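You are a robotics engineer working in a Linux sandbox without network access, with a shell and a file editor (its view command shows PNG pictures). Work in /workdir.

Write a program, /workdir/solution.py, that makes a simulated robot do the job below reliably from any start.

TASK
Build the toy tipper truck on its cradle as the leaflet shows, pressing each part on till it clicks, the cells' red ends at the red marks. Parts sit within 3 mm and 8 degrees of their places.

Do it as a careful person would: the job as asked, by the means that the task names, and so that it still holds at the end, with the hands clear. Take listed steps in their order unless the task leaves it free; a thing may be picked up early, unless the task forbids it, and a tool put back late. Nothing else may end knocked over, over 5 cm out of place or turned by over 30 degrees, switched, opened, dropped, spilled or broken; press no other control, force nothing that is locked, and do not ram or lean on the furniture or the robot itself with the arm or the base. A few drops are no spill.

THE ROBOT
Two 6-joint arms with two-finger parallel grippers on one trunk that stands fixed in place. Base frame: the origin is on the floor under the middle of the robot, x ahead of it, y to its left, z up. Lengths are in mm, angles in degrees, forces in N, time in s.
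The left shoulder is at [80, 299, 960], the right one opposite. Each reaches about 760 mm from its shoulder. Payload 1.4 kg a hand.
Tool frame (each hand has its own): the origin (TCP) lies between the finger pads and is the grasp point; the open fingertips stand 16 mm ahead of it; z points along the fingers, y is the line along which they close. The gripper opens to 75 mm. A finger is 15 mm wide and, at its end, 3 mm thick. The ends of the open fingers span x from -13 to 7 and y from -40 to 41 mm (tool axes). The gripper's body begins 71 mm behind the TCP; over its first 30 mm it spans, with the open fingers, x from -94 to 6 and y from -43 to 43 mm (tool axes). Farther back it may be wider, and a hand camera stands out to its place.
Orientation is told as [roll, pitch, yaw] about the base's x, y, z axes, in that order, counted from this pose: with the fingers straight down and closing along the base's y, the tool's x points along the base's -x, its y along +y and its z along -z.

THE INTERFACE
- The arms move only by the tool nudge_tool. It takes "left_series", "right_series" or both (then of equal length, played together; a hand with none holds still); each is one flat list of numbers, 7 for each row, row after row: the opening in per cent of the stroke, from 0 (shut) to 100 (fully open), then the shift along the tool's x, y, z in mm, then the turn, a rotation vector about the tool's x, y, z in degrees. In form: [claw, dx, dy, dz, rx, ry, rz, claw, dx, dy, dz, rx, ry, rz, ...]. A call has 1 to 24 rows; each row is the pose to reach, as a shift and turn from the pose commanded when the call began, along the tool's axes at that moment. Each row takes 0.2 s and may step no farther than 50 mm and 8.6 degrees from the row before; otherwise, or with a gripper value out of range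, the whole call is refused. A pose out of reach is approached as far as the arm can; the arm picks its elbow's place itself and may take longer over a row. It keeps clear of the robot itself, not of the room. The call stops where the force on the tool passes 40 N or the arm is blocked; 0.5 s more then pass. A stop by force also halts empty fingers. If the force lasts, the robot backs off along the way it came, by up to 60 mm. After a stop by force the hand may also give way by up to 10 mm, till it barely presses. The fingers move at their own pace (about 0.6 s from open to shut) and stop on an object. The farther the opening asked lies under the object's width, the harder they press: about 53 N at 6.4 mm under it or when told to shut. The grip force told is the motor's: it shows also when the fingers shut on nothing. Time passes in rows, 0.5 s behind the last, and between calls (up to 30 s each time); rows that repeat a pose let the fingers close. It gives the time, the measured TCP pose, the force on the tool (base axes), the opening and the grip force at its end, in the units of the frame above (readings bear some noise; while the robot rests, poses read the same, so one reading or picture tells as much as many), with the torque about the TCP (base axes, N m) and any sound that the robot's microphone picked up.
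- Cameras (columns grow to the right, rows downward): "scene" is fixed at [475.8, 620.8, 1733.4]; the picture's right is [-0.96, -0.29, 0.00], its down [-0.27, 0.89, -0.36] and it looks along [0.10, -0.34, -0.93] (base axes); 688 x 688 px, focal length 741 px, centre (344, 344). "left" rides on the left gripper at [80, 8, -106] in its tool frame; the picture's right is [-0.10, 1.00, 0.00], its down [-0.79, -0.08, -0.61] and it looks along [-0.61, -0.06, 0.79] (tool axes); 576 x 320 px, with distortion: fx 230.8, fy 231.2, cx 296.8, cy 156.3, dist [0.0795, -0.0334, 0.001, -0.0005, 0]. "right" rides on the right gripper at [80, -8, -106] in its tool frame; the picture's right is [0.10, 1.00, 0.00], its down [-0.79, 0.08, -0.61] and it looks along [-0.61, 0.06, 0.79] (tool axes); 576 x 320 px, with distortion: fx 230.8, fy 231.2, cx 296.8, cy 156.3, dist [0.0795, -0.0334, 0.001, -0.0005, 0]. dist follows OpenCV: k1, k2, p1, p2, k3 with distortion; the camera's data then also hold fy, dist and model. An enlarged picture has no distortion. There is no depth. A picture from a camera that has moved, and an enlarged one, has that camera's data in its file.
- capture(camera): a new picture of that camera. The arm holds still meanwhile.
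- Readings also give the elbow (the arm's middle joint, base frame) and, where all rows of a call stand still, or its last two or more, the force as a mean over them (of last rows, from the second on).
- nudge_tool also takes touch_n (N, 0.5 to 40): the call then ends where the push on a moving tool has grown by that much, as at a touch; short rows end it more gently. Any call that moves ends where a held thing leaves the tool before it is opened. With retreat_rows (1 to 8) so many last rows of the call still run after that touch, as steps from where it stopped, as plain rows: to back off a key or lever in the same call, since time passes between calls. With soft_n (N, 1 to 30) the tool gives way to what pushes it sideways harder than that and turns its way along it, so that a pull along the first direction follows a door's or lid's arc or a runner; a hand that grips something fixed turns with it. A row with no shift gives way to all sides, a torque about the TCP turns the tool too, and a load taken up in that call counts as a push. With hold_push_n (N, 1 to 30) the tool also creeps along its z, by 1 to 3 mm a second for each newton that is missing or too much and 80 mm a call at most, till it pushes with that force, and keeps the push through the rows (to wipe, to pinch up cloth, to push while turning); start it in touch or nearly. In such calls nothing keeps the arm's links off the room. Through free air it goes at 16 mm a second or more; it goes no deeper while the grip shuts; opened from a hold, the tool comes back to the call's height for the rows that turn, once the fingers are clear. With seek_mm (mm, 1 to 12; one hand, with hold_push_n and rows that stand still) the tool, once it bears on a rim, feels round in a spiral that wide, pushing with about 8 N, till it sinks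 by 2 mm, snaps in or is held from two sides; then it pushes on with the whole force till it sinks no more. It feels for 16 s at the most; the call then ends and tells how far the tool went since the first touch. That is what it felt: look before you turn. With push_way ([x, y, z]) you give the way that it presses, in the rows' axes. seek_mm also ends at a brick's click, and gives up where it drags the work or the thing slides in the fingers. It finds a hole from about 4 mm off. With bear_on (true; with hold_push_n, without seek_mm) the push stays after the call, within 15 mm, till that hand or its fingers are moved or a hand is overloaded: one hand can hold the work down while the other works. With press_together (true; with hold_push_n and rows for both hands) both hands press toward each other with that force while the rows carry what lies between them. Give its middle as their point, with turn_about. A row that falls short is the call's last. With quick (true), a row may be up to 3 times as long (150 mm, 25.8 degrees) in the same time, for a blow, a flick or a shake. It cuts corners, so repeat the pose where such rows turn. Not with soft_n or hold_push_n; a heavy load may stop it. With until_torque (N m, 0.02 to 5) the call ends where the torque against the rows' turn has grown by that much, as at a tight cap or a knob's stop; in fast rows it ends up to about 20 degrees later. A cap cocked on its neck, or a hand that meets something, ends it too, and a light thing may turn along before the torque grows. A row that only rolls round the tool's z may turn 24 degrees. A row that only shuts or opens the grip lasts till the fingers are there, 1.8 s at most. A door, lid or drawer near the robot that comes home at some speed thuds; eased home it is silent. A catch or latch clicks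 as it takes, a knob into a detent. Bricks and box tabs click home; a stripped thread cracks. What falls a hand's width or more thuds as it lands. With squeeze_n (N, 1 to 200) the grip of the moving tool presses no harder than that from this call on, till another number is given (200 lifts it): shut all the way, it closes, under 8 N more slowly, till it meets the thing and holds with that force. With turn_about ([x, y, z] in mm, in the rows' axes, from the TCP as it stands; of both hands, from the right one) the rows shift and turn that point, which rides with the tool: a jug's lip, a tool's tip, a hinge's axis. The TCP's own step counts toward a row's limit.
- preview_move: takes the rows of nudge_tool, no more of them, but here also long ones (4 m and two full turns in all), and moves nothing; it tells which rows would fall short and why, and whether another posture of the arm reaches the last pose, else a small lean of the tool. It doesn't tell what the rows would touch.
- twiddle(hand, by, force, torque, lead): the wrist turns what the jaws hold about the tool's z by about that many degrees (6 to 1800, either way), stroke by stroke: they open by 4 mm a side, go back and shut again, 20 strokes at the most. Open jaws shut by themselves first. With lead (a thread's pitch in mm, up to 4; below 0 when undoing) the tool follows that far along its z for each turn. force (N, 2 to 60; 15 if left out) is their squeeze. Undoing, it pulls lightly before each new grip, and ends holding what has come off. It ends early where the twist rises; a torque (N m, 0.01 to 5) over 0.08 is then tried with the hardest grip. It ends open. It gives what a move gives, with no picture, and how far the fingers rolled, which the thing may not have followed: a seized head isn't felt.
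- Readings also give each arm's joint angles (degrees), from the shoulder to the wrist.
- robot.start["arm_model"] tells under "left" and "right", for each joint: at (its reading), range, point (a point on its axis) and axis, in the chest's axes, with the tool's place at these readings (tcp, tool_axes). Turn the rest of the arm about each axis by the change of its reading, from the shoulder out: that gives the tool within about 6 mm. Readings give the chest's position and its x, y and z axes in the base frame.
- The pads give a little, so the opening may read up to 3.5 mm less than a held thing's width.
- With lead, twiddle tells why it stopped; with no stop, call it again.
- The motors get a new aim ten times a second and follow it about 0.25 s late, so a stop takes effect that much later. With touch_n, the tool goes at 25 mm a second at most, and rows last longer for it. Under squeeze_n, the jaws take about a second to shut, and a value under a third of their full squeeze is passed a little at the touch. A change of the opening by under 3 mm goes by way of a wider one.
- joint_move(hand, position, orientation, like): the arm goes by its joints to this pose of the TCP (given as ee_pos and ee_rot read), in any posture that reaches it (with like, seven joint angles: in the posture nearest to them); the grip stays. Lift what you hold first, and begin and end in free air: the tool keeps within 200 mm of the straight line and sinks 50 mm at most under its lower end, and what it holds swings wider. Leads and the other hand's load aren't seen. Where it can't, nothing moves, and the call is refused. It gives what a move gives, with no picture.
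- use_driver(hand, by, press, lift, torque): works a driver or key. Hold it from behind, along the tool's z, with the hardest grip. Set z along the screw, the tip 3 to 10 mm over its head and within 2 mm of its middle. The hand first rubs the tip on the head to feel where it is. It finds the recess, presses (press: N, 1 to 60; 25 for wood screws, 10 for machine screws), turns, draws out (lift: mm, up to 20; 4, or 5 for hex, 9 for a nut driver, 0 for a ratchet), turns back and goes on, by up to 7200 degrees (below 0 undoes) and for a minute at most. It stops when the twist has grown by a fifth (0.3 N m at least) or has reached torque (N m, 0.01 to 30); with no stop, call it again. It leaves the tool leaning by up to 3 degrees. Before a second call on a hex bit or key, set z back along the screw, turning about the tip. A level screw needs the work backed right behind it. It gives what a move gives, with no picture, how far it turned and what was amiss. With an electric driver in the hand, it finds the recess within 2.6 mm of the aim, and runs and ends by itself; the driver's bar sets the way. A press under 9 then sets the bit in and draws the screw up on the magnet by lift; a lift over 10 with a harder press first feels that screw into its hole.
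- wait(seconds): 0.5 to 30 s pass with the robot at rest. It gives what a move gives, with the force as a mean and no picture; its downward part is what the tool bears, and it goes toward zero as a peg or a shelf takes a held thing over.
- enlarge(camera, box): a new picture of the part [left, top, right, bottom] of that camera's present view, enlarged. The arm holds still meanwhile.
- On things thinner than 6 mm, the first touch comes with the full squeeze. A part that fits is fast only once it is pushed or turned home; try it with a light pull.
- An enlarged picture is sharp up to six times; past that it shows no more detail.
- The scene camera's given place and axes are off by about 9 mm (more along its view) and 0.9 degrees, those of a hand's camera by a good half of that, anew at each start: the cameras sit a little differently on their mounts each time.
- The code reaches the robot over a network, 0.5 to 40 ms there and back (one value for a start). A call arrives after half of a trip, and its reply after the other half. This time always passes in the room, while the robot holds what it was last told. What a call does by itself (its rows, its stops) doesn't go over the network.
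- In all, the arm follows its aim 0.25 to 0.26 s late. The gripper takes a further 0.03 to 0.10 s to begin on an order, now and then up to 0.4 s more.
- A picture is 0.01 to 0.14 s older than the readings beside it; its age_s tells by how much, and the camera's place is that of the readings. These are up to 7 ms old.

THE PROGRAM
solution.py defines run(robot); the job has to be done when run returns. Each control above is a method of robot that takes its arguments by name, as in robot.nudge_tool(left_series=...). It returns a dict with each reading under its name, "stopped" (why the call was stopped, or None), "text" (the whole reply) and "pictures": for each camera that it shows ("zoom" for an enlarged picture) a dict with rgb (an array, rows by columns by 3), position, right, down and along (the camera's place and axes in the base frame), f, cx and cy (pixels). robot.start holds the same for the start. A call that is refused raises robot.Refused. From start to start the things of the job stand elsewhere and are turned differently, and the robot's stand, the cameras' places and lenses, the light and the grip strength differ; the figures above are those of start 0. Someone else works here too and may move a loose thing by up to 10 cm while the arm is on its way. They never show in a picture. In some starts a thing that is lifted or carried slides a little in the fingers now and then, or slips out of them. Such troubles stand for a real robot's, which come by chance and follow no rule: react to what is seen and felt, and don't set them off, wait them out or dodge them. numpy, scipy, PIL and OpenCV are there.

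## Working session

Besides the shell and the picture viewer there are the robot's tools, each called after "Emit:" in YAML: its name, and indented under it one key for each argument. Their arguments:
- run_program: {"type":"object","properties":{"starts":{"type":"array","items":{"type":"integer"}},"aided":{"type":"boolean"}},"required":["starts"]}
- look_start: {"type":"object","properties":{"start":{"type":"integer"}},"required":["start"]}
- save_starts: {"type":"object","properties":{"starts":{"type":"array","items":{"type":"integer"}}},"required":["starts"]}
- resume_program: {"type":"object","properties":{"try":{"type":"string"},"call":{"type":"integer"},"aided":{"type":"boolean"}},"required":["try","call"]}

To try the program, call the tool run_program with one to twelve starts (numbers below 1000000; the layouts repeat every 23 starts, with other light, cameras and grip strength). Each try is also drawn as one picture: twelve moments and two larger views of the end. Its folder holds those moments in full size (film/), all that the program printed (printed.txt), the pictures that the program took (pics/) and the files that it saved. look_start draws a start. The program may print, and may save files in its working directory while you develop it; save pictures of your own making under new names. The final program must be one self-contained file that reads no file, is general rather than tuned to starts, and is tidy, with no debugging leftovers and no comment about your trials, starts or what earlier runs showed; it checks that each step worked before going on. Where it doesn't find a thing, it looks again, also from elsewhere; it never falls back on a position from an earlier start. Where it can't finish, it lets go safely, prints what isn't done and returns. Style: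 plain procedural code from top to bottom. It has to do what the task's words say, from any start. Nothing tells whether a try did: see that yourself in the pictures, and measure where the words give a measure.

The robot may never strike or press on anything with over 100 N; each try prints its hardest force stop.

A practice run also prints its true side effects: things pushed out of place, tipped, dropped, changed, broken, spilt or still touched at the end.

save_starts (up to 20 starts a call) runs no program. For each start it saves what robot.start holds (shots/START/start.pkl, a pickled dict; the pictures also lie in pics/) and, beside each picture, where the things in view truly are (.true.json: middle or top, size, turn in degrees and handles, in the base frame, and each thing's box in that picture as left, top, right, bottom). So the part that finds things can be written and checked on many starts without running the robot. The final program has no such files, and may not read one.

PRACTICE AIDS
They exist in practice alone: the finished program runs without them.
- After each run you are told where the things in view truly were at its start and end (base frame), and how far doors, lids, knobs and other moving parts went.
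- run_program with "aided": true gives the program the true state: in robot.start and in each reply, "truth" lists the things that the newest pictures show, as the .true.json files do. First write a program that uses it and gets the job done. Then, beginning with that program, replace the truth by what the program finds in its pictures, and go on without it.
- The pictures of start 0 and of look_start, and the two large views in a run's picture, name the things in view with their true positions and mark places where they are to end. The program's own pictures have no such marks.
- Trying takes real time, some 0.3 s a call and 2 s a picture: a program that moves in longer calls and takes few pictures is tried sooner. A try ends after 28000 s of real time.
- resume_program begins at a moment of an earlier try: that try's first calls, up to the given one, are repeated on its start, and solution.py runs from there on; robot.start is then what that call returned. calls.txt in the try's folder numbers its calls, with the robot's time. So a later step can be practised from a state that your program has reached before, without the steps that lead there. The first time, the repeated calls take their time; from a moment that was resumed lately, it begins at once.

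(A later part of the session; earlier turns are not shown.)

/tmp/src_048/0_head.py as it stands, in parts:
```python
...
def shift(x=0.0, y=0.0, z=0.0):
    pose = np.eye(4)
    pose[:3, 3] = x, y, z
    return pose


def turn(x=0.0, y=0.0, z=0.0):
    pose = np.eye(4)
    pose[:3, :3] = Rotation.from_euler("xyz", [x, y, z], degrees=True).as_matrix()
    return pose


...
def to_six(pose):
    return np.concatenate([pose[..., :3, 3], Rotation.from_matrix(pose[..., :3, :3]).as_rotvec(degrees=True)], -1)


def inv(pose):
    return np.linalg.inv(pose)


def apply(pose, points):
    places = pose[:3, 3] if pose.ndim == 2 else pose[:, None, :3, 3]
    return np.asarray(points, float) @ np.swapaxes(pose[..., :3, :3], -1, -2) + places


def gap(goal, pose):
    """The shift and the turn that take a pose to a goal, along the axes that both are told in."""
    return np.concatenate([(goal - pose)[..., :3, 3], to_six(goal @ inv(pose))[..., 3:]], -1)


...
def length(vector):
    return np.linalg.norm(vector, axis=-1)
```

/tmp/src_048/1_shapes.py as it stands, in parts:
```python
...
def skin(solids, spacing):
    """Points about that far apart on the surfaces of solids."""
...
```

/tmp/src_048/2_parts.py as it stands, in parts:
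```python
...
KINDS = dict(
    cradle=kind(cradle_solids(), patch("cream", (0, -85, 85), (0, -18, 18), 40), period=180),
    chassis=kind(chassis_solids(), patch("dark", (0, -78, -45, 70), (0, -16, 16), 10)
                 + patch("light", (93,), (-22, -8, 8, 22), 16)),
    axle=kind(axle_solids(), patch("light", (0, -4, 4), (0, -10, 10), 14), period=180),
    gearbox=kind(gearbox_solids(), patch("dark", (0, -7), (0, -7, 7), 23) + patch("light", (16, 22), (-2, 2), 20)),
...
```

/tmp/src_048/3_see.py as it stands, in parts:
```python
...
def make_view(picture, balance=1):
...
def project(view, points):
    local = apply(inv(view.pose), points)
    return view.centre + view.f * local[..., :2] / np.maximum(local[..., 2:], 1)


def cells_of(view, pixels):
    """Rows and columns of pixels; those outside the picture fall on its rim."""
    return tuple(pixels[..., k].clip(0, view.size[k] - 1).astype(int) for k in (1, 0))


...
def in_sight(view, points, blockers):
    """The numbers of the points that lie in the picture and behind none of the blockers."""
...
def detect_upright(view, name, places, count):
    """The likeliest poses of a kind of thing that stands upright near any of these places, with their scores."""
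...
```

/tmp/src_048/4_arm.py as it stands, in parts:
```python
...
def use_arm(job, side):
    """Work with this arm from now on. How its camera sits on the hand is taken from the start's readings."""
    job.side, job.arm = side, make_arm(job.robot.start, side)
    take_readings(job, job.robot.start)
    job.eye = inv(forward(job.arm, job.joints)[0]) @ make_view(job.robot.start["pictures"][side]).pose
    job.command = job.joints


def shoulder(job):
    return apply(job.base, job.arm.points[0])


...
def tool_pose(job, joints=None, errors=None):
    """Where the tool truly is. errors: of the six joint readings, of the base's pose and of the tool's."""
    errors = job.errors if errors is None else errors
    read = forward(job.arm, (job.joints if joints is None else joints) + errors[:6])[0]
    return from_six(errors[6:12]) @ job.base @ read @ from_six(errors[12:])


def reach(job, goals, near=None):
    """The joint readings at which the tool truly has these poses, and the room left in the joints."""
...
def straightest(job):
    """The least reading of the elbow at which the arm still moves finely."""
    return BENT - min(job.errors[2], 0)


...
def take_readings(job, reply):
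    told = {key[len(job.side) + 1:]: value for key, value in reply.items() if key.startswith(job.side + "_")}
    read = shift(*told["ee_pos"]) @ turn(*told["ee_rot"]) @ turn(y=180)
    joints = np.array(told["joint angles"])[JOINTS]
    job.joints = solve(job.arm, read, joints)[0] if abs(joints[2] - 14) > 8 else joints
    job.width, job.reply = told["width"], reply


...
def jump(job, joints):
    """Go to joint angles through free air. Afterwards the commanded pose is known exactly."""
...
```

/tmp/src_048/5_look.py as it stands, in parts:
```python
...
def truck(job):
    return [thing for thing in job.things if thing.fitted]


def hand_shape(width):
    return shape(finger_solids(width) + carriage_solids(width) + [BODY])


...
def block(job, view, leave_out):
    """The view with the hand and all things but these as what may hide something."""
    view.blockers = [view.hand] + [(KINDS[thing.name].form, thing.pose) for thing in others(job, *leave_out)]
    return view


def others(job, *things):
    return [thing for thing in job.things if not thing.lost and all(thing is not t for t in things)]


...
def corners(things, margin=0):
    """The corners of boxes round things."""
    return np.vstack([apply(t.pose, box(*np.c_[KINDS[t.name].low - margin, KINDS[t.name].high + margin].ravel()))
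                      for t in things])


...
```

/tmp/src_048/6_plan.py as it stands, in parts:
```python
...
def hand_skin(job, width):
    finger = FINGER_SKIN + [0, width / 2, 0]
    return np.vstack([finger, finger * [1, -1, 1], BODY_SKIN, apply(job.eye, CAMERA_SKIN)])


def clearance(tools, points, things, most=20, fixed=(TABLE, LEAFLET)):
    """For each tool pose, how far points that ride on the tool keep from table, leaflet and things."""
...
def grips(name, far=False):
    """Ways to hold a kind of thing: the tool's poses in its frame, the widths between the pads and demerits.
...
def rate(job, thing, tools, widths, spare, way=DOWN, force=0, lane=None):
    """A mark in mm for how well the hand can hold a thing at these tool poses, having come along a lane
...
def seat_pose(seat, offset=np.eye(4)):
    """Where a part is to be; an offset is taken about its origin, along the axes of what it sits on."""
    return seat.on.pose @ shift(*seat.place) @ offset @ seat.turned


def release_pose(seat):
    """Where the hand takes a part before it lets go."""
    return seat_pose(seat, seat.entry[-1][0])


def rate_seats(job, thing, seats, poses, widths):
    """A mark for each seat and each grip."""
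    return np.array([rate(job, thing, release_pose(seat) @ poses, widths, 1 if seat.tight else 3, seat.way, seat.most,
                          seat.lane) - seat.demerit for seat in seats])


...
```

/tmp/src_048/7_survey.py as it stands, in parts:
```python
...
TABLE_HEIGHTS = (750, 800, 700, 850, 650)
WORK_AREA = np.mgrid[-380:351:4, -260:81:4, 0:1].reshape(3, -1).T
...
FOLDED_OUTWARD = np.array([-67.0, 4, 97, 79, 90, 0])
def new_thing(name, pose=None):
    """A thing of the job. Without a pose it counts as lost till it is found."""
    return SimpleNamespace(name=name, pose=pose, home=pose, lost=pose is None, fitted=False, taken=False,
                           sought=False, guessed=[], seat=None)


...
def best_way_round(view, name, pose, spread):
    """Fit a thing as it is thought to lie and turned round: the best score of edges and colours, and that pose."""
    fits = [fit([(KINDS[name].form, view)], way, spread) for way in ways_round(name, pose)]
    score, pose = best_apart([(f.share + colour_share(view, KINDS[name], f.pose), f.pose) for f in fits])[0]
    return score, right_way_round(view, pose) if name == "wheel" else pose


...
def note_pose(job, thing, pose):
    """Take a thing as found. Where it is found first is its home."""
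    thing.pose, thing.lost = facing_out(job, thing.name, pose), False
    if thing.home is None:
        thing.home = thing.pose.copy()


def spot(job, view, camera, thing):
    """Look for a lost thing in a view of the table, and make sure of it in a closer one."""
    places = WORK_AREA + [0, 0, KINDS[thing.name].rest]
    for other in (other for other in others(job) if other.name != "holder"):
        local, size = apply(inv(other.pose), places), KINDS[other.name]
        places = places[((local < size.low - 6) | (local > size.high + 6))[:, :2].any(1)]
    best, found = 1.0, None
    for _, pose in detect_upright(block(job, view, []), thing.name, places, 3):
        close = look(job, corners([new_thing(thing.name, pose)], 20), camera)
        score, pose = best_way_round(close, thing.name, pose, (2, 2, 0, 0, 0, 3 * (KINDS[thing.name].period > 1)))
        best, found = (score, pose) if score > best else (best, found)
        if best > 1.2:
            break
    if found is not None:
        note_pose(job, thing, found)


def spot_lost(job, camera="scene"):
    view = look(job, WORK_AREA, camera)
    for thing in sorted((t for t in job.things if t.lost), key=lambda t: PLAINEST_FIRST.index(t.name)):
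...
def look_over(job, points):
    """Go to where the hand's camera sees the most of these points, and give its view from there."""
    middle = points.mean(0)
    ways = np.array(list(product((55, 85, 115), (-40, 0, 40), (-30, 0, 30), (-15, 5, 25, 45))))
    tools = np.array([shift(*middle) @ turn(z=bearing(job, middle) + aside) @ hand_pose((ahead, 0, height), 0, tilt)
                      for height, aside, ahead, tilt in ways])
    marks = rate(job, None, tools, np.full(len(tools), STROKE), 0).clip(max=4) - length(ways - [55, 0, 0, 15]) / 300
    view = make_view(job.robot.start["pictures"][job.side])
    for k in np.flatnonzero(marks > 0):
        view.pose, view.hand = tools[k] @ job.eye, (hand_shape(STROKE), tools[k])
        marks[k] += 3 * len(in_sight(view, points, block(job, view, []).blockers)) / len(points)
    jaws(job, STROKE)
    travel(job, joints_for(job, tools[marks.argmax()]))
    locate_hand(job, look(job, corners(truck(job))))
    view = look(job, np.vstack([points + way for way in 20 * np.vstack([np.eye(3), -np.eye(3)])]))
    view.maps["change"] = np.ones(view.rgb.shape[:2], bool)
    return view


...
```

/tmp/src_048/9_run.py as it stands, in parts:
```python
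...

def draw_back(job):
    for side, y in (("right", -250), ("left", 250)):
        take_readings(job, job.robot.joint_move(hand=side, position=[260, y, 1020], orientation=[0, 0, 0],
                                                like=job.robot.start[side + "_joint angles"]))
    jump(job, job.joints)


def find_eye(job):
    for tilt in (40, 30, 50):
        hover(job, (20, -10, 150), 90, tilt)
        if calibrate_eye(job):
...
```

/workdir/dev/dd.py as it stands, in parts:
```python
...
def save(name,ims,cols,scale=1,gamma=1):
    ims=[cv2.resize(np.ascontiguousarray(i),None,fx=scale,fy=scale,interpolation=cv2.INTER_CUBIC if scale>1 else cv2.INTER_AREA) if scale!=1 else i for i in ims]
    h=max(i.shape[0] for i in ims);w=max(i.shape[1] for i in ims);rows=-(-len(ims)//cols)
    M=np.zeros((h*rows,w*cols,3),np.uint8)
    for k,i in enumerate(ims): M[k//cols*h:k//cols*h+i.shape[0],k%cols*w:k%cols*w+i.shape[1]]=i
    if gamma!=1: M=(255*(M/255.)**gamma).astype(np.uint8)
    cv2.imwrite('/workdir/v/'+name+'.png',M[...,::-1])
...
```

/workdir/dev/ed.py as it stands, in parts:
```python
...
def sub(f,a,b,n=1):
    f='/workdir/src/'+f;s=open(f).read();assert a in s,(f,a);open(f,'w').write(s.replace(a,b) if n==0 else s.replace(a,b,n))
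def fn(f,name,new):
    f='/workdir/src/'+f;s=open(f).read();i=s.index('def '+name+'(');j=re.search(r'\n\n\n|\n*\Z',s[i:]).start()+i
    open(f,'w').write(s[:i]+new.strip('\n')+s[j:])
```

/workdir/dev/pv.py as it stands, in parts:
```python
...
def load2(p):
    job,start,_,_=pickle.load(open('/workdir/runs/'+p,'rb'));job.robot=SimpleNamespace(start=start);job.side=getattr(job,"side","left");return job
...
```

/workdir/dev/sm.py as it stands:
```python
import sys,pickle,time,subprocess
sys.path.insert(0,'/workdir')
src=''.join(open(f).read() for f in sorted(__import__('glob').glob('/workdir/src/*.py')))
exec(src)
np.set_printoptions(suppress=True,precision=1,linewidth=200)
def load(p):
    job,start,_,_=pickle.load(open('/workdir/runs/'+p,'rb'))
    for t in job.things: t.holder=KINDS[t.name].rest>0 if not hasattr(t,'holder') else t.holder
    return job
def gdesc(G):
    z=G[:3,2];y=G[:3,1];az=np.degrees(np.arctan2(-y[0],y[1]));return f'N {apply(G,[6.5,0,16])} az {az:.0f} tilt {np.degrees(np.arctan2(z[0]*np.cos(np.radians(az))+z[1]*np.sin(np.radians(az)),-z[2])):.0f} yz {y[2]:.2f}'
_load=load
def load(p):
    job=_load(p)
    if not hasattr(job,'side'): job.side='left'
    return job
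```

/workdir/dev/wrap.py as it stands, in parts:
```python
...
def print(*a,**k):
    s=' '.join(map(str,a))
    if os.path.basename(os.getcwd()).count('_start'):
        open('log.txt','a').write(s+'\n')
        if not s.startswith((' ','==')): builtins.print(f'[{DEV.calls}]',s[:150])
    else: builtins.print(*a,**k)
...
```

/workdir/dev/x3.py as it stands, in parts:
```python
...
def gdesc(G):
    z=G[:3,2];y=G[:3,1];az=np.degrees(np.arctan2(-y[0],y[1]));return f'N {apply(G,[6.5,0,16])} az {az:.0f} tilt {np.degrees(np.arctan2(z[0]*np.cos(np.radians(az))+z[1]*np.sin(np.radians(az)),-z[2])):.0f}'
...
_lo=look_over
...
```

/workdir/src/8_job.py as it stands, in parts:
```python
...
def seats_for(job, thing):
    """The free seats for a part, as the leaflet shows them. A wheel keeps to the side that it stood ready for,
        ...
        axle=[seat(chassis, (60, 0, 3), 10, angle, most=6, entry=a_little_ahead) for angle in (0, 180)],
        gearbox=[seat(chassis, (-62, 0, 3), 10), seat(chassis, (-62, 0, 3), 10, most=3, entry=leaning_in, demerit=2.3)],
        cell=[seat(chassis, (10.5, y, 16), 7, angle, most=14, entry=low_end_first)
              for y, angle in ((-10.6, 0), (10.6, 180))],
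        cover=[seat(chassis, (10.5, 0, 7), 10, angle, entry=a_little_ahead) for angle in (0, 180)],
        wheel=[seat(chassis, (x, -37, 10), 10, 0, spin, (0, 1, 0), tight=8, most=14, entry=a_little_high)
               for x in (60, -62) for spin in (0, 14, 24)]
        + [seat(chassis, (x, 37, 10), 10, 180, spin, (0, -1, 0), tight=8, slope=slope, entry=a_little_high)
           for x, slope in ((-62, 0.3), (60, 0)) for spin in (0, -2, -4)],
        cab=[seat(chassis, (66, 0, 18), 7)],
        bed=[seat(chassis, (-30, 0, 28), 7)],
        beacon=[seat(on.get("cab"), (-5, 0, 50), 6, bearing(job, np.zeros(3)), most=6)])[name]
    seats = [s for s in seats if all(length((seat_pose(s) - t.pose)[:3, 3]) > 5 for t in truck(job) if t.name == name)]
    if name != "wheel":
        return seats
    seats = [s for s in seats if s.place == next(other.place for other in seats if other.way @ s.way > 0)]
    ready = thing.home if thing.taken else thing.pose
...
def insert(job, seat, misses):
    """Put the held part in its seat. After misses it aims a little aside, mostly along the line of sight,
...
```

```bash
cd /workdir; sed -n 261,280p src/3_see.py; grep -n "def in_sight" -A8 src/3_see.py; grep -n "def make_view" -A16 src/3_see.py; ls runs/048_start315/pics | head -8; cat > /tmp/t2.py <<'EOF'
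exec(open('/workdir/dev/pv.py').read())
job=load2('048_start315/ck_ready.pkl')
f=sorted(glob.glob('/workdir/runs/048_start315/pics/*_scene.png'))
print(f)
for p in f[1:3]:
    d=json.load(open(p[:-3]+'json'));d['rgb']=np.array(Image.open(p).convert('RGB'));view=make_view(d)
    places = np.mgrid[150:900:5, -1000:1001:5, 0:1].reshape(3, -1).T
    places = places[length(abs(places[:, :2]) - abs(job.arm.points[0, :2])) < 780]
    for h in TABLE_HEIGHTS:
        t0=time.time();print(p[-14:],h,[(round(s,2),to_six(q)[[0,1,2,5]]) for s,q in detect_upright(view,'cradle',places+[0,0,h],1)],time.time()-t0)
    print(job.balance, view.rgb[cells_of(view,project(view,[(601,176,788)]))])
EOF
python3 /tmp/t2.py & cat > /tmp/u8.py <<'EOF'
exec(open('/workdir/dev/pv.py').read())
for r in sys.argv[1:]:
    job=load2(r)
    t=[t for t in job.things if t.name=='wheel' and not t.fitted];t=min(t,key=lambda t:t.pose[:2,3]@[1,.7])
    if t.pose[1,1]>0 and t.pose[1,3]>0: t.pose=t.pose@turn(z=180);t.home=t.pose.copy()
    seats=seats_for(job,t)
    poses,widths,dem=grips('wheel');M=rate_seats(job,t,seats,poses,widths);here=rate(job,t,t.pose@poses,widths,8)
    print(r,job.errors[:6],shoulder(job))
    for k in np.argsort(-M.max(0))[:8]:
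        s=seats[M[:,k].argmax()]
        tl=np.array([shift(*-x*s.way)@release_pose(s)@poses[k] for x in (18,0)]);q,room=reach(job,tl)
        print('  ',gdesc(poses[k]),M[:,k],here[k].round(1),q[1],q[:,2]-straightest(job),room,clearance(tl,hand_skin(job,45),truck(job),6))
    for k in range(len(poses)):
        if 'N [ 0.  -5.5 -3. ]' in gdesc(poses[k]):
            s=seats[0];tl=np.array([shift(*-x*s.way)@release_pose(s)@poses[k] for x in (18,0)]);q,room=reach(job,tl)
            print('  *',gdesc(poses[k]),M[:,k],here[k].round(1),q[1],q[:,2]-straightest(job),room,clearance(tl,hand_skin(job,45),truck(job),6))
EOF
python3 /tmp/u8.py 048_start313/ck_wheel1.pkl > /tmp/o8.txt; wait; cat /tmp/o8.txt; grep -A12 "CK wheel1 " runs/045_start83/log.txt | grep -v "^  o" | cut -c1-200;  grep -e "offer" -e "choose_grip" -e "press_home" -e squeeze -e "CK wh" runs/045_start83/log.txt | grep -A14 "CK wheel1" | cut -c1-200
```

```text
def detect_upright(view, name, places, count):
    """The likeliest poses of a kind of thing that stands upright near any of these places, with their scores."""
    sort = KINDS[name]
    places = places[shows(view, sort.spots[0][0], places + sort.spots[0][1])]
    poses = detect(view, sort, [(turn(z=angle), places) for angle in np.arange(0, sort.period, 7.5)], 5 + 2 * count)
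    fits = [fit([(sort.form, view)], pose, (3, 3, 0, 0, 0, 5 * (sort.period > 1))) for pose in poses]
    return best_apart([(f.share + colour_share(view, sort, f.pose), f.pose) for f in fits])[:count]


def best_apart(results, least=13):
    """Scored poses from the best down, without those that lie at the place of a better one."""
    chosen = []
    for score, pose in sorted(results, key=lambda result: -result[0]):
        if all(length((pose - other)[:2, 3]) >= least for _, other in chosen):
            chosen.append((score, pose))
    return chosen


99:def in_sight(view, points, blockers):
100-    """The numbers of the points that lie in the picture and behind none of the blockers."""
101-    pixels = project(view, points)
102-    keep = np.flatnonzero(((pixels > 3) & (pixels < view.size - 3)).all(1))
103-    for form, place in blockers:
104-        keep = keep[~hidden(apply(inv(place), points[keep]), apply(inv(place), view.pose[:3, 3]), form)]
105-    return keep
106-
107-
33:def make_view(picture, balance=1):
34-    view = SimpleNamespace(rgb=picture["rgb"], size=np.array(picture["rgb"].shape[1::-1]), f=picture["f"],
35-                           centre=np.array([picture["cx"], picture["cy"]]),
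36-                           pose=from_axes(*(picture[k] for k in ("position", "right", "down", "along"))),
37-                           balance=balance, blockers=[], maps={})
38-    set_edges(view, *find_edges(view.rgb))
39-    return view
40-
41-
42-def without_seams(view):
43-    """A copy of a view without the edges of thin lines that have the same colour on both sides."""
44-    view, image = SimpleNamespace(**{**vars(view), "maps": {}}), cv2.GaussianBlur(np.float32(view.rgb), (0, 0), 1.2)
45-    across = 5 * np.c_[np.cos(view.angles), np.sin(view.angles)]
46-    one, other = (image[cells_of(view, view.places + side * across)] for side in (1, -1))
47-    keep = abs(one - other).max(1) > 4 + 0.08 * np.maximum(one, other).max(1)
48-    set_edges(view, view.places[keep], view.angles[keep], view.strengths[keep])
49-    return view
000_left.json
000_left.png
000_right.json
000_right.png
000_scene.json
000_scene.png
004_scene.json
004_scene.png
['/workdir/runs/048_start315/pics/000_scene.png', '/workdir/runs/048_start315/pics/004_scene.png', '/workdir/runs/048_start315/pics/009_scene.png', '/workdir/runs/048_start315/pics/014_scene.png']
/004_scene.png 750 [(np.float64(0.92), array([619.2, 175.9, 750. ,  45.6]))] 0.5658376216888428
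/004_scene.png 800 [(np.float64(1.05), array([643.8, 130.4, 800. , 112.5]))] 0.33290696144104004
/004_scene.png 700 [(np.float64(0.94), array([ 214.5, -495.6,  700. ,   90.1]))] 0.31548094749450684
/004_scene.png 850 [(np.float64(0.91), array([619. , 147.9, 850. , 110.7]))] 0.35867786407470703
/004_scene.png 650 [(np.float64(1.02), array([ 243.5, -591.5,  650. ,   32.4]))] 0.2944924831390381
{'scene': array([1. , 1. , 0.9]), 'left': array([1.1, 1. , 0.9]), 'right': 1} [[85 83 69]]
/009_scene.png 750 [(np.float64(0.98), array([618.9, 176.2, 750. ,  45.2]))] 0.5143764019012451
/009_scene.png 800 [(np.float64(1.01), array([643.9, 129.4, 800. , 113.4]))] 0.32867980003356934
/009_scene.png 700 [(np.float64(0.95), array([ 214.8, -494.8,  700. ,   90.2]))] 0.32308077812194824
/009_scene.png 850 [(np.float64(0.88), array([610.2, 140.3, 850. , 131.4]))] 0.3366267681121826
/009_scene.png 650 [(np.float64(1.01), array([677.2, 162.4, 650. ,  45.1]))] 0.30901479721069336
{'scene': array([1. , 1. , 0.9]), 'left': array([1.1, 1. , 0.9]), 'right': 1} [[246 238 194]]
048_start313/ck_wheel1.pkl [ 0.  -0.5  0.2 -1.  -1.1 -2.1] [503.3  -4.9 183.5]
   N [-0. -4. -5.] az 90 tilt 16 yz 0.00 [-99. -99. -99.] -20.5 [ -4.7  18.5 151.9 322.5  73.8 -91.9] [119.8 119.9] [-99. -99.] [-40.4 -24.8]
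   N [-0. -4. -5.] az 90 tilt 20 yz 0.00 [-99. -99. -99.] -31.1 [ -6.2  18.8 151.8 323.   69.5 -93.4] [119.7 119.8] [-99. -99.] [-51.1 -35.5]
   N [-0. -4. -5.] az 90 tilt 24 yz 0.00 [-99. -99. -99.] -41.4 [ -7.6  19.4 151.4 323.7  65.3 -95. ] [119.2 119.4] [-99. -99.] [-61.3 -45.7]
   N [-0. -4. -5.] az 90 tilt 28 yz 0.00 [-99. -99. -99.] -51.3 [ -9.   20.2 150.7 324.7  61.1 -96.7] [118.6 118.7] [-99. -99.] [-71.2 -55.6]
   N [-0. -4. -5.] az 90 tilt 32 yz 0.00 [-99. -99. -99.] -60.7 [-10.3  21.2 149.8 325.9  56.9 -98.6] [117.7 117.8] [-99. -99.] [-80.6 -65. ]
   N [-0. -4. -5.] az 90 tilt 36 yz 0.00 [-99. -99. -99.] -69.5 [ -11.6   22.4  148.6  327.2   52.8 -100.6] [ 99.4 116.6] [-99. -99.] [-89.4 -73.8]
   N [-0. -4. -5.] az 90 tilt 40 yz 0.00 [-99. -99. -99.] -77.8 [ -12.9   23.8  147.3  328.7   48.7 -102.8] [115.5 115.3] [-99. -99.] [-97.7 -82.2]
   N [-0. -4. -5.] az 90 tilt 44 yz 0.00 [-99. -99. -99.] -85.5 [ -14.1   25.4  145.8  330.5   44.7 -105.3] [114.1 113.8] [-99. -99.] [-105.5  -89.9]
  * N [ 0.  -5.5 -3. ] az -90 tilt 40 yz 0.00 [-99. -99. -99.] 8.0 [  4.9  73.6 158.5 238.1 134.6  96.4] [105.8 126.5] [-99. -99.] [6.  3.6]
  * N [ 0.  -5.5 -3. ] az -90 tilt 42 yz 0.00 [-99. -99. -99.] 8.0 [  5.6  73.7 157.8 238.9 136.8  97.3] [105.8 125.8] [-99. -99.] [6.  3.3]
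  * N [ 0.  -5.5 -3. ] az -90 tilt 44 yz 0.00 [-99. -99. -99.] 8.0 [  6.2  73.8 157.1 239.9 138.9  98.3] [105.8 125.1] [-99. -99.] [6.  3.4]
  * N [ 0.  -5.5 -3. ] az -90 tilt 46 yz 0.00 [-99. -99. -99.] 8.0 [  6.9  73.9 156.3 241.  141.1  99.2] [105.8 124.3] [-99. -99.] [6.  2.9]
  * N [ 0.  -5.5 -3. ] az -90 tilt 48 yz 0.00 [-99. -99. -99.] 6.7 [  7.5  73.9 155.6 242.1 143.2 100.3] [105.8 123.6] [-99. -99.] [6.  2.3]
  * N [ 0.  -5.5 -3. ] az -90 tilt 50 yz 0.00 [-99. -99. -99.] 4.5 [  8.1  74.  154.8 243.3 145.3 101.4] [105.8 122.8] [-99. -99.] [5.2 1.7]
  * N [ 0.  -5.5 -3. ] az -90 tilt 52 yz 0.00 [-99. -99. -99.] 2.3 [  8.6  74.1 154.  244.7 147.3 102.5] [105.8 122. ] [-99. -99.] [3.6 1.1]
  * N [ 0.  -5.5 -3. ] az -90 tilt 54 yz 0.00 [-99. -99. -99.] -0.1 [  9.2  74.2 153.3 246.1 149.3 103.8] [105.8 121.3] [-99. -99.] [1.9 0.6]
  * N [ 0.  -5.5 -3. ] az -90 tilt 56 yz 0.00 [-99. -99. -99.] -2.6 [  9.7  74.3 152.5 247.7 151.4 105.1] [105.8 120.5] [-99. -99.] [0.3 0.3]
  * N [ 0.  -5.5 -3. ] az -90 tilt 58 yz 0.00 [-99. -99. -99.] -5.2 [ 10.2  74.3 151.7 249.3 153.4 106.5] [105.8 119.7] [-99. -99.] [-1.3 -0.1]
  * N [ 0.  -5.5 -3. ] az -90 tilt 60 yz 0.00 [-99. -99. -99.] -7.9 [ 10.7  74.2 150.8 251.1 155.3 108.1] [105.8 118.8] [-99. -99.] [-1.7 -0.4]
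== CK wheel1 call 415 clock 599.5 real 1162
 pose_askew[421] no 
 choose_grip[422] wheel at [188.4  19.2  27.5] h 0 up [0. 0. 1.]: N [-0. -4. -5.] az 90 tilt 36 lie None 
 grasp[429] False width 59.7  15s
 choose_grip[429] wheel at [187.9  18.6  27.5] h 180 up [ 0. -0.  1.]: N [ 0.  0. -5.] az -90 tilt 20 lie None 
 grasp[438] True width 42.4 in hand [-0.2 -0.  -1.2  0.   1.9  0. ] q [  0.4  22.7 124.6  33.9 112.9  92.9] 16s
== CK wheel1 call 415 clock 599.5 real 1162
 choose_grip[422] wheel at [188.4  19.2  27.5] h 0 up [0. 0. 1.]: N [-0. -4. -5.] az 90 tilt 36 lie None 
 choose_grip[429] wheel at [187.9  18.6  27.5] h 180 up [ 0. -0.  1.]: N [ 0.  0. -5.] az -90 tilt 20 lie None 
 offer[454] 14 calls aside [0. 0. 0.] miss [-0.4 -0.9  0.3 -0.1  0.1  0.2] q [ -3.6  65.3  43.2  60.8 110.9  87.9] 53s
 press_home[461] clicked True 
== CK wheel2 call 467 clock 678.9 real 1310
 choose_grip[474] wheel at [268.7 -41.3  27.5] h 0 up [0. 0. 1.]: N [ 0. -3. -5.] az -90 tilt 20 lie None 
 offer[501] 13 calls aside [0. 0. 0.] miss [ 0.4  2.7 -0.7  0.   0.1 -0.3] q [  4.3  59.2  56.   50.2  70.4 -84.1] 51s
 press_home[509] clicked True 
== CK wheel3 call 515 clock 755.8 real 1462
 choose_grip[522] wheel at [268.4  19.2  27.5] h 1 up [0. 0. 1.]: N [-0. -4. -5.] az 90 tilt 28 lie (0, 0) 
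 choose_grip[529] wheel at [269.3  18.5  27.5] h 180 up [ 0. -0.  1.]: N [ 0. -3. -5.] az -90 tilt 24 lie None 
 offer[549] 9 calls aside [0. 0. 0.] miss [ 0.1 -0.9  0.  -0.2  0.  -0.1] q [ -3.5  35.4  99.6  34.  114.8  88.1] 33s
 press_home[553] clicked True 
== CK wheel4 call 559 clock 816.7 real 1583
```

```bash
cd /workdir; cat > /tmp/u9.py <<'EOF'
exec(open('/workdir/dev/pv.py').read())
for r in sys.argv[1:]:
    job=load2(r)
    for t in job.things: t.guessed=[]
    t=[t for t in job.things if t.name=='wheel' and not t.fitted];t=min(t,key=lambda t:t.pose[:2,3]@[1,.7])
    if t.pose[1,1]>0 and t.pose[1,3]>0: t.pose=t.pose@turn(z=180);t.home=t.pose.copy()
    seats=seats_for(job,t)
    poses,widths,dem=grips('wheel');M=rate_seats(job,t,seats,poses,widths)
    print(r,job.errors,shoulder(job),seat_pose(seats[0])[:3,3],'straightest',straightest(job))
    for k in range(len(poses)):
        d=gdesc(poses[k])
        if 'az -90' in d and any(f'tilt {x} ' in d for x in (16,20,24,28)):
            s=seats[0];tl=np.array([shift(*-x*s.way)@release_pose(s)@poses[k] for x in (18,0)]);q,room=reach(job,tl)
            q2,room2=reach(job,tl,np.array([-3.6,65.3,43.2,60.8,110.9,87.9]))
            print('  *',d[:38],M[:,k],q[1],room,q2[:,2],room2,length(gap(tool_pose(job,q2),tl)[:,:3]),clearance(tl,hand_skin(job,45),truck(job),6))
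EOF
python3 /tmp/u9.py 048_start313/ck_wheel1.pkl 045_start83/ck_wheel1.pkl; python3 - <<'EOF'
from PIL import Image
im=Image.open('/workdir/runs/048_start315/pics/004_scene.png');im.save('/workdir/v/a.png')
EOF
```

```text
048_start313/ck_wheel1.pkl [  0.   -0.5   0.2  -1.   -1.1  -2.1  -9.4  11.2 -14.2   0.4  -0.   -0.3   0.1   0.1  -1.3   0.2   0.4  -0.1] [503.3  -4.9 183.5] [-62.   37.3  50. ] straightest 32
  * N [-0.  4. -5.] az -90 tilt 16 yz 0.00 [-99. -99. -99.] [ -3.   30.5 161.1 291.4 107.7  88.7] [-99. -99.] [133.3 133.7] [-99. -99.] [138.6 138.8] [6.  2.2]
  * N [-0.  4. -5.] az -90 tilt 20 yz 0.00 [-99. -99. -99.] [ -1.5  50.2 164.9 262.8 112.1  90.1] [-99. -99.] [150.6 133.2] [-99. -99.] [168.5 137.4] [6.  1.3]
  * N [-0.  4. -5.] az -90 tilt 24 yz 0.00 [-99. -99. -99.] [ -0.1  49.9 164.5 263.1 116.5  91.5] [-99. -99.] [150.1 150.4] [-99. -99.] [165.5 168.2] [6.  0.6]
  * N [-0.  4. -5.] az -90 tilt 28 yz 0.00 [-99. -99. -99.] [  1.4  50.  163.7 263.6 121.   93. ] [-99. -99.] [149.  149.6] [-99. -99.] [162.2 166.8] [ 6.  -0.1]
  * N [ 0.  0. -5.] az -90 tilt 16 yz 0.00 [-99. -99. -99.] [ -3.4  30.5 161.  291.3 107.7  88.3] [-99. -99.] [133.2 133.6] [-99. -99.] [138.7 138.7] [6.  5.9]
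  * N [ 0.  0. -5.] az -90 tilt 20 yz 0.00 [-99. -99. -99.] [ -2.   50.  164.9 262.8 112.1  89.7] [-99. -99.] [150.5 150.8] [-99. -99.] [168.4 169. ] [6.  4.9]
  * N [ 0.  0. -5.] az -90 tilt 24 yz 0.00 [-99. -99. -99.] [ -0.5  49.8 164.4 262.9 116.6  91.1] [-99. -99.] [150.  150.4] [-99. -99.] [165.  167.5] [6.  3.9]
  * N [ 0.  0. -5.] az -90 tilt 28 yz 0.00 [-99. -99. -99.] [  1.   49.9 163.6 263.4 121.1  92.5] [-99. -99.] [148.7 149.5] [-99. -99.] [161.1 165.8] [6. 3.]
  * N [ 0. -3. -5.] az -90 tilt 16 yz 0.00 [-99. -99. -99.] [ -3.8  30.5 161.  291.3 107.7  88. ] [-99. -99.] [133.1 133.5] [-99. -99.] [138.7 138.7] [6. 6.]
  * N [ 0. -3. -5.] az -90 tilt 20 yz 0.00 [-99. -99. -99.] [ -2.3  49.9 164.9 262.7 112.1  89.3] [-99. -99.] [150.4 150.8] [-99. -99.] [168.4 168.8] [6. 6.]
  * N [ 0. -3. -5.] az -90 tilt 24 yz 0.00 [-99. -99. -99.] [ -0.8  49.7 164.4 262.8 116.6  90.7] [-99. -99.] [149.9 150.3] [-99. -99.] [164.7 167.1] [6. 6.]
  * N [ 0. -3. -5.] az -90 tilt 28 yz 0.00 [-99. -99. -99.] [  0.7  49.8 163.5 263.3 121.1  92.2] [-99. -99.] [159.1 149.5] [-99. -99.] [188.9 165. ] [6.  5.4]
045_start83/ck_wheel1.pkl [  0.4   0.3  -0.1  -0.9  -1.   -2.  -12.    9.9  20.8  -0.1   0.    0.3   1.   -0.3  -1.7   0.    0.4  -0. ] [504.7 -10.  152.7] [-61.9  36.9  49.3] straightest 32.13874594447528
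  * N [-0.  4. -5.] az -90 tilt 16 yz 0.00 [-99. -99. -99.] [ -3.1  30.4 161.3 291.5 107.5  88.2] [-99. -99.] [133.4 133.8] [-99. -99.] [139.1 139.2] [6.  2.2]
  * N [-0.  4. -5.] az -90 tilt 20 yz 0.00 [-99. -99. -99.] [ -1.6  30.4 160.9 291.8 111.9  89.5] [-99. -99.] [132.8 133.4] [-99. -99.] [136.7 137.8] [6.  1.3]
  * N [-0.  4. -5.] az -90 tilt 24 yz 0.00 [-99. -99. -99.] [ -0.1  49.7 164.7 263.4 116.3  90.9] [-99. -99.] [150.2 132.6] [-99. -99.] [166.2 135.9] [6.  0.6]
  * N [-0.  4. -5.] az -90 tilt 28 yz 0.00 [-99. -99. -99.] [  1.4  49.8 163.9 263.7 120.8  92.4] [-99. -99.] [149.2 149.7] [-99. -99.] [162.8 167. ] [ 6.  -0.1]
  * N [ 0.  0. -5.] az -90 tilt 16 yz 0.00 [-99. -99. -99.] [ -3.5  30.4 161.3 291.4 107.5  87.7] [-99. -99.] [133.2 133.7] [-99. -99.] [139.2 139.2] [6.  5.9]
  * N [ 0.  0. -5.] az -90 tilt 20 yz 0.00 [-99. -99. -99.] [ -2.   30.4 160.8 291.7 111.9  89.1] [-99. -99.] [132.7 133.3] [-99. -99.] [136.5 137.5] [6.  4.9]
  * N [ 0.  0. -5.] az -90 tilt 24 yz 0.00 [-99. -99. -99.] [ -0.5  49.7 164.6 263.2 116.3  90.5] [-99. -99.] [150.1 150.4] [-99. -99.] [165.8 168.1] [6.  3.9]
  * N [ 0.  0. -5.] az -90 tilt 28 yz 0.00 [-99. -99. -99.] [  1.   49.7 163.8 263.5 120.8  91.9] [-99. -99.] [149.  149.6] [-99. -99.] [161.9 166. ] [6. 3.]
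  * N [ 0. -3. -5.] az -90 tilt 16 yz 0.00 [-99. -99. -99.] [ -3.8  30.4 161.2 291.4 107.5  87.4] [-99. -99.] [133.1 133.6] [-99. -99.] [139.2 139.1] [6. 6.]
  * N [ 0. -3. -5.] az -90 tilt 20 yz 0.00 [-99. -99. -99.] [ -2.3  30.4 160.7 291.7 111.9  88.8] [-99. -99.] [132.6 133.2] [-99. -99.] [136.4 137.3] [6. 6.]
  * N [ 0. -3. -5.] az -90 tilt 24 yz 0.00 [-99. -99. -99.] [ -0.8  49.6 164.6 263.  116.4  90.1] [-99. -99.] [150.  150.4] [-99. -99.] [165.6 167.7] [6. 6.]
  * N [ 0. -3. -5.] az -90 tilt 28 yz 0.00 [-99. -99. -99.] [  0.7  49.6 163.7 263.4 120.9  91.6] [-99. -99.] [148.8 149.6] [-99. -99.] [161.2 165.3] [6.  5.4]
```

View /workdir/v/a.png

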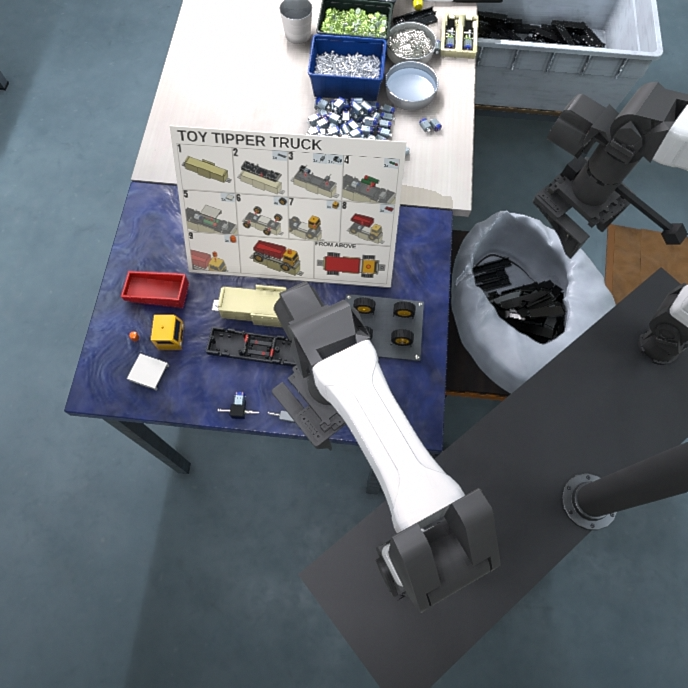

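```bash
cd /workdir; cat > /tmp/e4.py <<'EOF'
import sys; sys.path.insert(0,'/workdir/dev')
from ed import *
sub('8_job.py','for spin in (0, -2, -4)],','for spin in (0, -2, -4, -14, -24)],')
fn('9_run.py','draw_back','''def draw_back(job):
    """Take both hands back, and fold the arm outward that is on the side where the scene camera looks."""
    start = job.robot.start
    use_arm(job, "left" if apply(make_view(start["pictures"]["scene"]).pose, [0, 0, 1000])[1] > 0 else "right")
    for side, y in (("right", -250), ("left", 250)):
        take_readings(job, job.robot.joint_move(hand=side, position=[260, y, 1020], orientation=[0, 0, 0],
                                                like=start[side + "_joint angles"]))
    job.command = job.joints
    jump(job, FOLDED_OUTWARD)
''')
fn('7_survey.py','spot','''def spot(job, view, camera, thing):
    """Look for a lost thing in a view of the table, and make sure of it in a closer one.
    What lies half hidden behind another thing may be that thing's edges, and ranks lower."""
    places = WORK_AREA + [0, 0, KINDS[thing.name].rest]
    for other in (other for other in others(job) if other.name != "holder"):
        local, size = apply(inv(other.pose), places), KINDS[other.name]
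        places = places[((local < size.low - 6) | (local > size.high + 6))[:, :2].any(1)]
    best, found = 0, None
    for _, pose in detect_upright(block(job, view, []), thing.name, places, 3):
        close = look(job, corners([new_thing(thing.name, pose)], 20), camera)
        score, pose = best_way_round(close, thing.name, pose, (2, 2, 0, 0, 0, 3 * (KINDS[thing.name].period > 1)))
        points = apply(pose, KINDS[thing.name].skin)
        rank = score - 0.6 * (1 - len(in_sight(close, points, close.blockers)) / len(points))
        best, found = (rank, pose) if score > 1 and rank > best else (best, found)
        if best > 1.2:
            break
    if found is not None:
        note_pose(job, thing, found)
''')
sub('7_survey.py','product((55, 85, 115), (-40, 0, 40), (-30, 0, 30), (-15, 5, 25, 45))','product((55, 85, 115), (-40, 0, 40), (-130, -75, -30, 0, 30), (-15, 5, 25, 45, 58))')
EOF
python3 /tmp/e4.py; python3 build.py dev/x3.py dev/r.py; python3 - <<'EOF'
import json,glob,numpy as np
seen={}
for f in sorted(glob.glob('/workdir/runs/0[34]*_start*/pics/000_scene.json')):
    k=int(f.split('_start')[1].split('/')[0]);d=json.load(open(f));seen[k%23]=(k,np.round(d['position']),np.round(np.array(d['position'])+1000*np.array(d['along'])))
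for k in sorted(seen): print(k,*seen[k])
EOF
cat > /tmp/t3.py <<'EOF'
exec(open('/workdir/dev/pv.py').read())
job=load2('048_start312/ck_cab1.pkl')
t=[t for t in job.things if t.name=='bed'][0]
def travel(job,q): job.joints=q;print('  travel',gdesc(tool_pose(job)),q)
def jaws(*a,**k): pass
class Done(Exception): pass
def look(job,p,c=None):
    view = make_view(job.robot.start["pictures"][job.side]);view.pose=tool_pose(job)@job.eye;view.hand=(hand_shape(75),tool_pose(job))
    print('  shown',len(in_sight(view,PTS,block(job,view,[t]).blockers))/len(PTS));raise Done
for x,y,h in ((-292,-30,3),(-287,-18,-8),(-330,30,0),(-300,-120,0)):
    t.pose=shift(x,y)@turn(z=h);t.lost=True;PTS=apply(t.pose,KINDS['bed'].skin[::5]);t0=time.time();print(x,y,length((t.pose[:3,3]-shoulder(job))[:2]))
    try: _lo(job,PTS)
    except Done: pass
    except Trouble as e: print('  ',e)
    t.lost=False;t.sought=True
    try: g,w,lie=_cg_(job,t,seats_for(job,t));print('  ',gdesc(g),w,lie,rate(job,t,(t.pose@g)[None],np.array([w]),8),time.time()-t0)
    except Trouble as e: print('  ',e)
EOF
sed -i 's/_cg_/choose_grip/' /tmp/t3.py; python3 /tmp/t3.py > /tmp/o3.txt 2>&1 & python3 /tmp/u6.py 048_start313/ck_wheel1.pkl 045_start83/ck_wheel1.pkl 045_start83/ck_wheel2.pkl 045_start83/ck_wheel3.pkl 048_start314/ck_wheel1.pkl 048_start314/ck_wheel3.pkl 048_start303/ck_wheel1.pkl 048_start303/ck_wheel3.pkl; wait; cat /tmp/o3.txt
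```

```text
0 322 [ 543.  891. 1548.] [547. 184. 840.]
1 208 [ 429.  532. 1747.] [508. 254. 790.]
2 94 [ 669.  823. 1561.] [521. 169. 820.]
3 72 [ 446.  519. 1761.] [514. 244. 802.]
4 303 [ 353.  562. 1745.] [541. 289. 802.]
5 120 [ 468.  557. 1714.] [518. 223. 773.]
6 121 [ 292.  338. 1792.] [547. 250. 829.]
7 122 [ 479. 1008. 1433.] [541. 196. 853.]
8 123 [ 289.  379. 1886.] [519. 252. 921.]
9 124 [ 485.  574. 1767.] [537. 266. 817.]
10 125 [ 424.  525. 1755.] [566. 289. 793.]
11 126 [ 543.  995. 1408.] [536. 171. 840.]
12 127 [ 116.  301. 1790.] [529. 265. 881.]
13 312 [ 469.  546. 1769.] [530. 270. 810.]
14 313 [ 512.   65. 1836.] [ 511. -132.  856.]
15 314 [ 484.  527. 1772.] [531. 261. 809.]
16 315 [ 111.  394. 1839.] [414. 150. 917.]
17 316 [ 408.  684. 2165.] [ 520.  406. 1210.]
18 317 [ 307.  412. 1770.] [429. 232. 794.]
19 318 [ 451.  465. 1748.] [533. 264. 772.]
20 319 [ 676.  787. 1593.] [515. 149. 840.]
21 320 [ 213.  508. 1744.] [495. 241. 823.]
22 321 [ 676.  851. 1618.] [545. 193. 877.]
313 N [ 0. -3. -5.] az -90 tilt 20 yz 0.00 None marks [-99.  -99.  -99.    1.8  -2.9] elbow [56. 56. 56. 57. 57. 57.] clear [6.  6.  6.  6.  6.  4.9] here [8.] 1s
83/ N [ 0. -3. -5.] az -90 tilt 20 yz 0.00 None marks [-99.  -99.  -99.    1.7  -2.9] elbow [56. 56. 56. 56. 56. 56.] clear [6.  6.  6.  6.  6.  4.9] here [8.] 1s
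83/ N [ 0. -3. -5.] az -90 tilt 20 yz 0.00 None marks [-99.    1.7  -2.9] elbow [56. 56. 56. 56. 56. 56.] clear [6.  6.  6.  6.  6.  4.9] here [8.] 0s
83/ N [ 0. -3. -5.] az -90 tilt 24 yz 0.00 None marks [ 3.1  3.2  3.5  2.1 -1.3] elbow [90. 90. 90. 90. 90. 90.] clear [6.  6.  6.  6.  6.  3.5] here [8.] 1s
314 N [ 0.  -5.5 -3. ] az -90 tilt 50 yz 0.00 None marks [ 1.7  0.5 -0.3 -4.5 -4.6] elbow [48. 50. 52. 54. 55. 57.] clear [6.  5.5 3.  2.5 3.5 1.7] here [8.] 1s
314 N [ 0. -3. -5.] az -90 tilt 28 yz 0.00 None marks [ 1.2  1.6  1.9  0.6 -2.4] elbow [44. 48. 50. 52. 54. 57.] clear [6.  6.  6.  6.  5.6 1.8] here [6.2] 1s
303 N [ 0.  -5.5 -5. ] az -90 tilt 56 yz 0.00 None marks [-0.5 -0.9 -1.1 -3.9 -6.4] elbow [38. 42. 44. 46. 48. 50.] clear [ 3.   0.5  1.6  1.5  0.2 -0.5] here [6.8] 1s
303 N [ 0. -3. -5.] az -90 tilt 32 yz 0.00 None marks [-0.1  0.2  0.2 -0.8 -3.8] elbow [35. 40. 43. 45. 48. 50.] clear [6.  6.  6.  6.  3.8 0.2] here [6.1] 1s
-292 -30 734.7509338626753
Traceback (most recent call last):
  File "/tmp/t3.py", line 12, in <module>
    try: _lo(job,PTS)
         ^^^
NameError: name '_lo' is not defined
```

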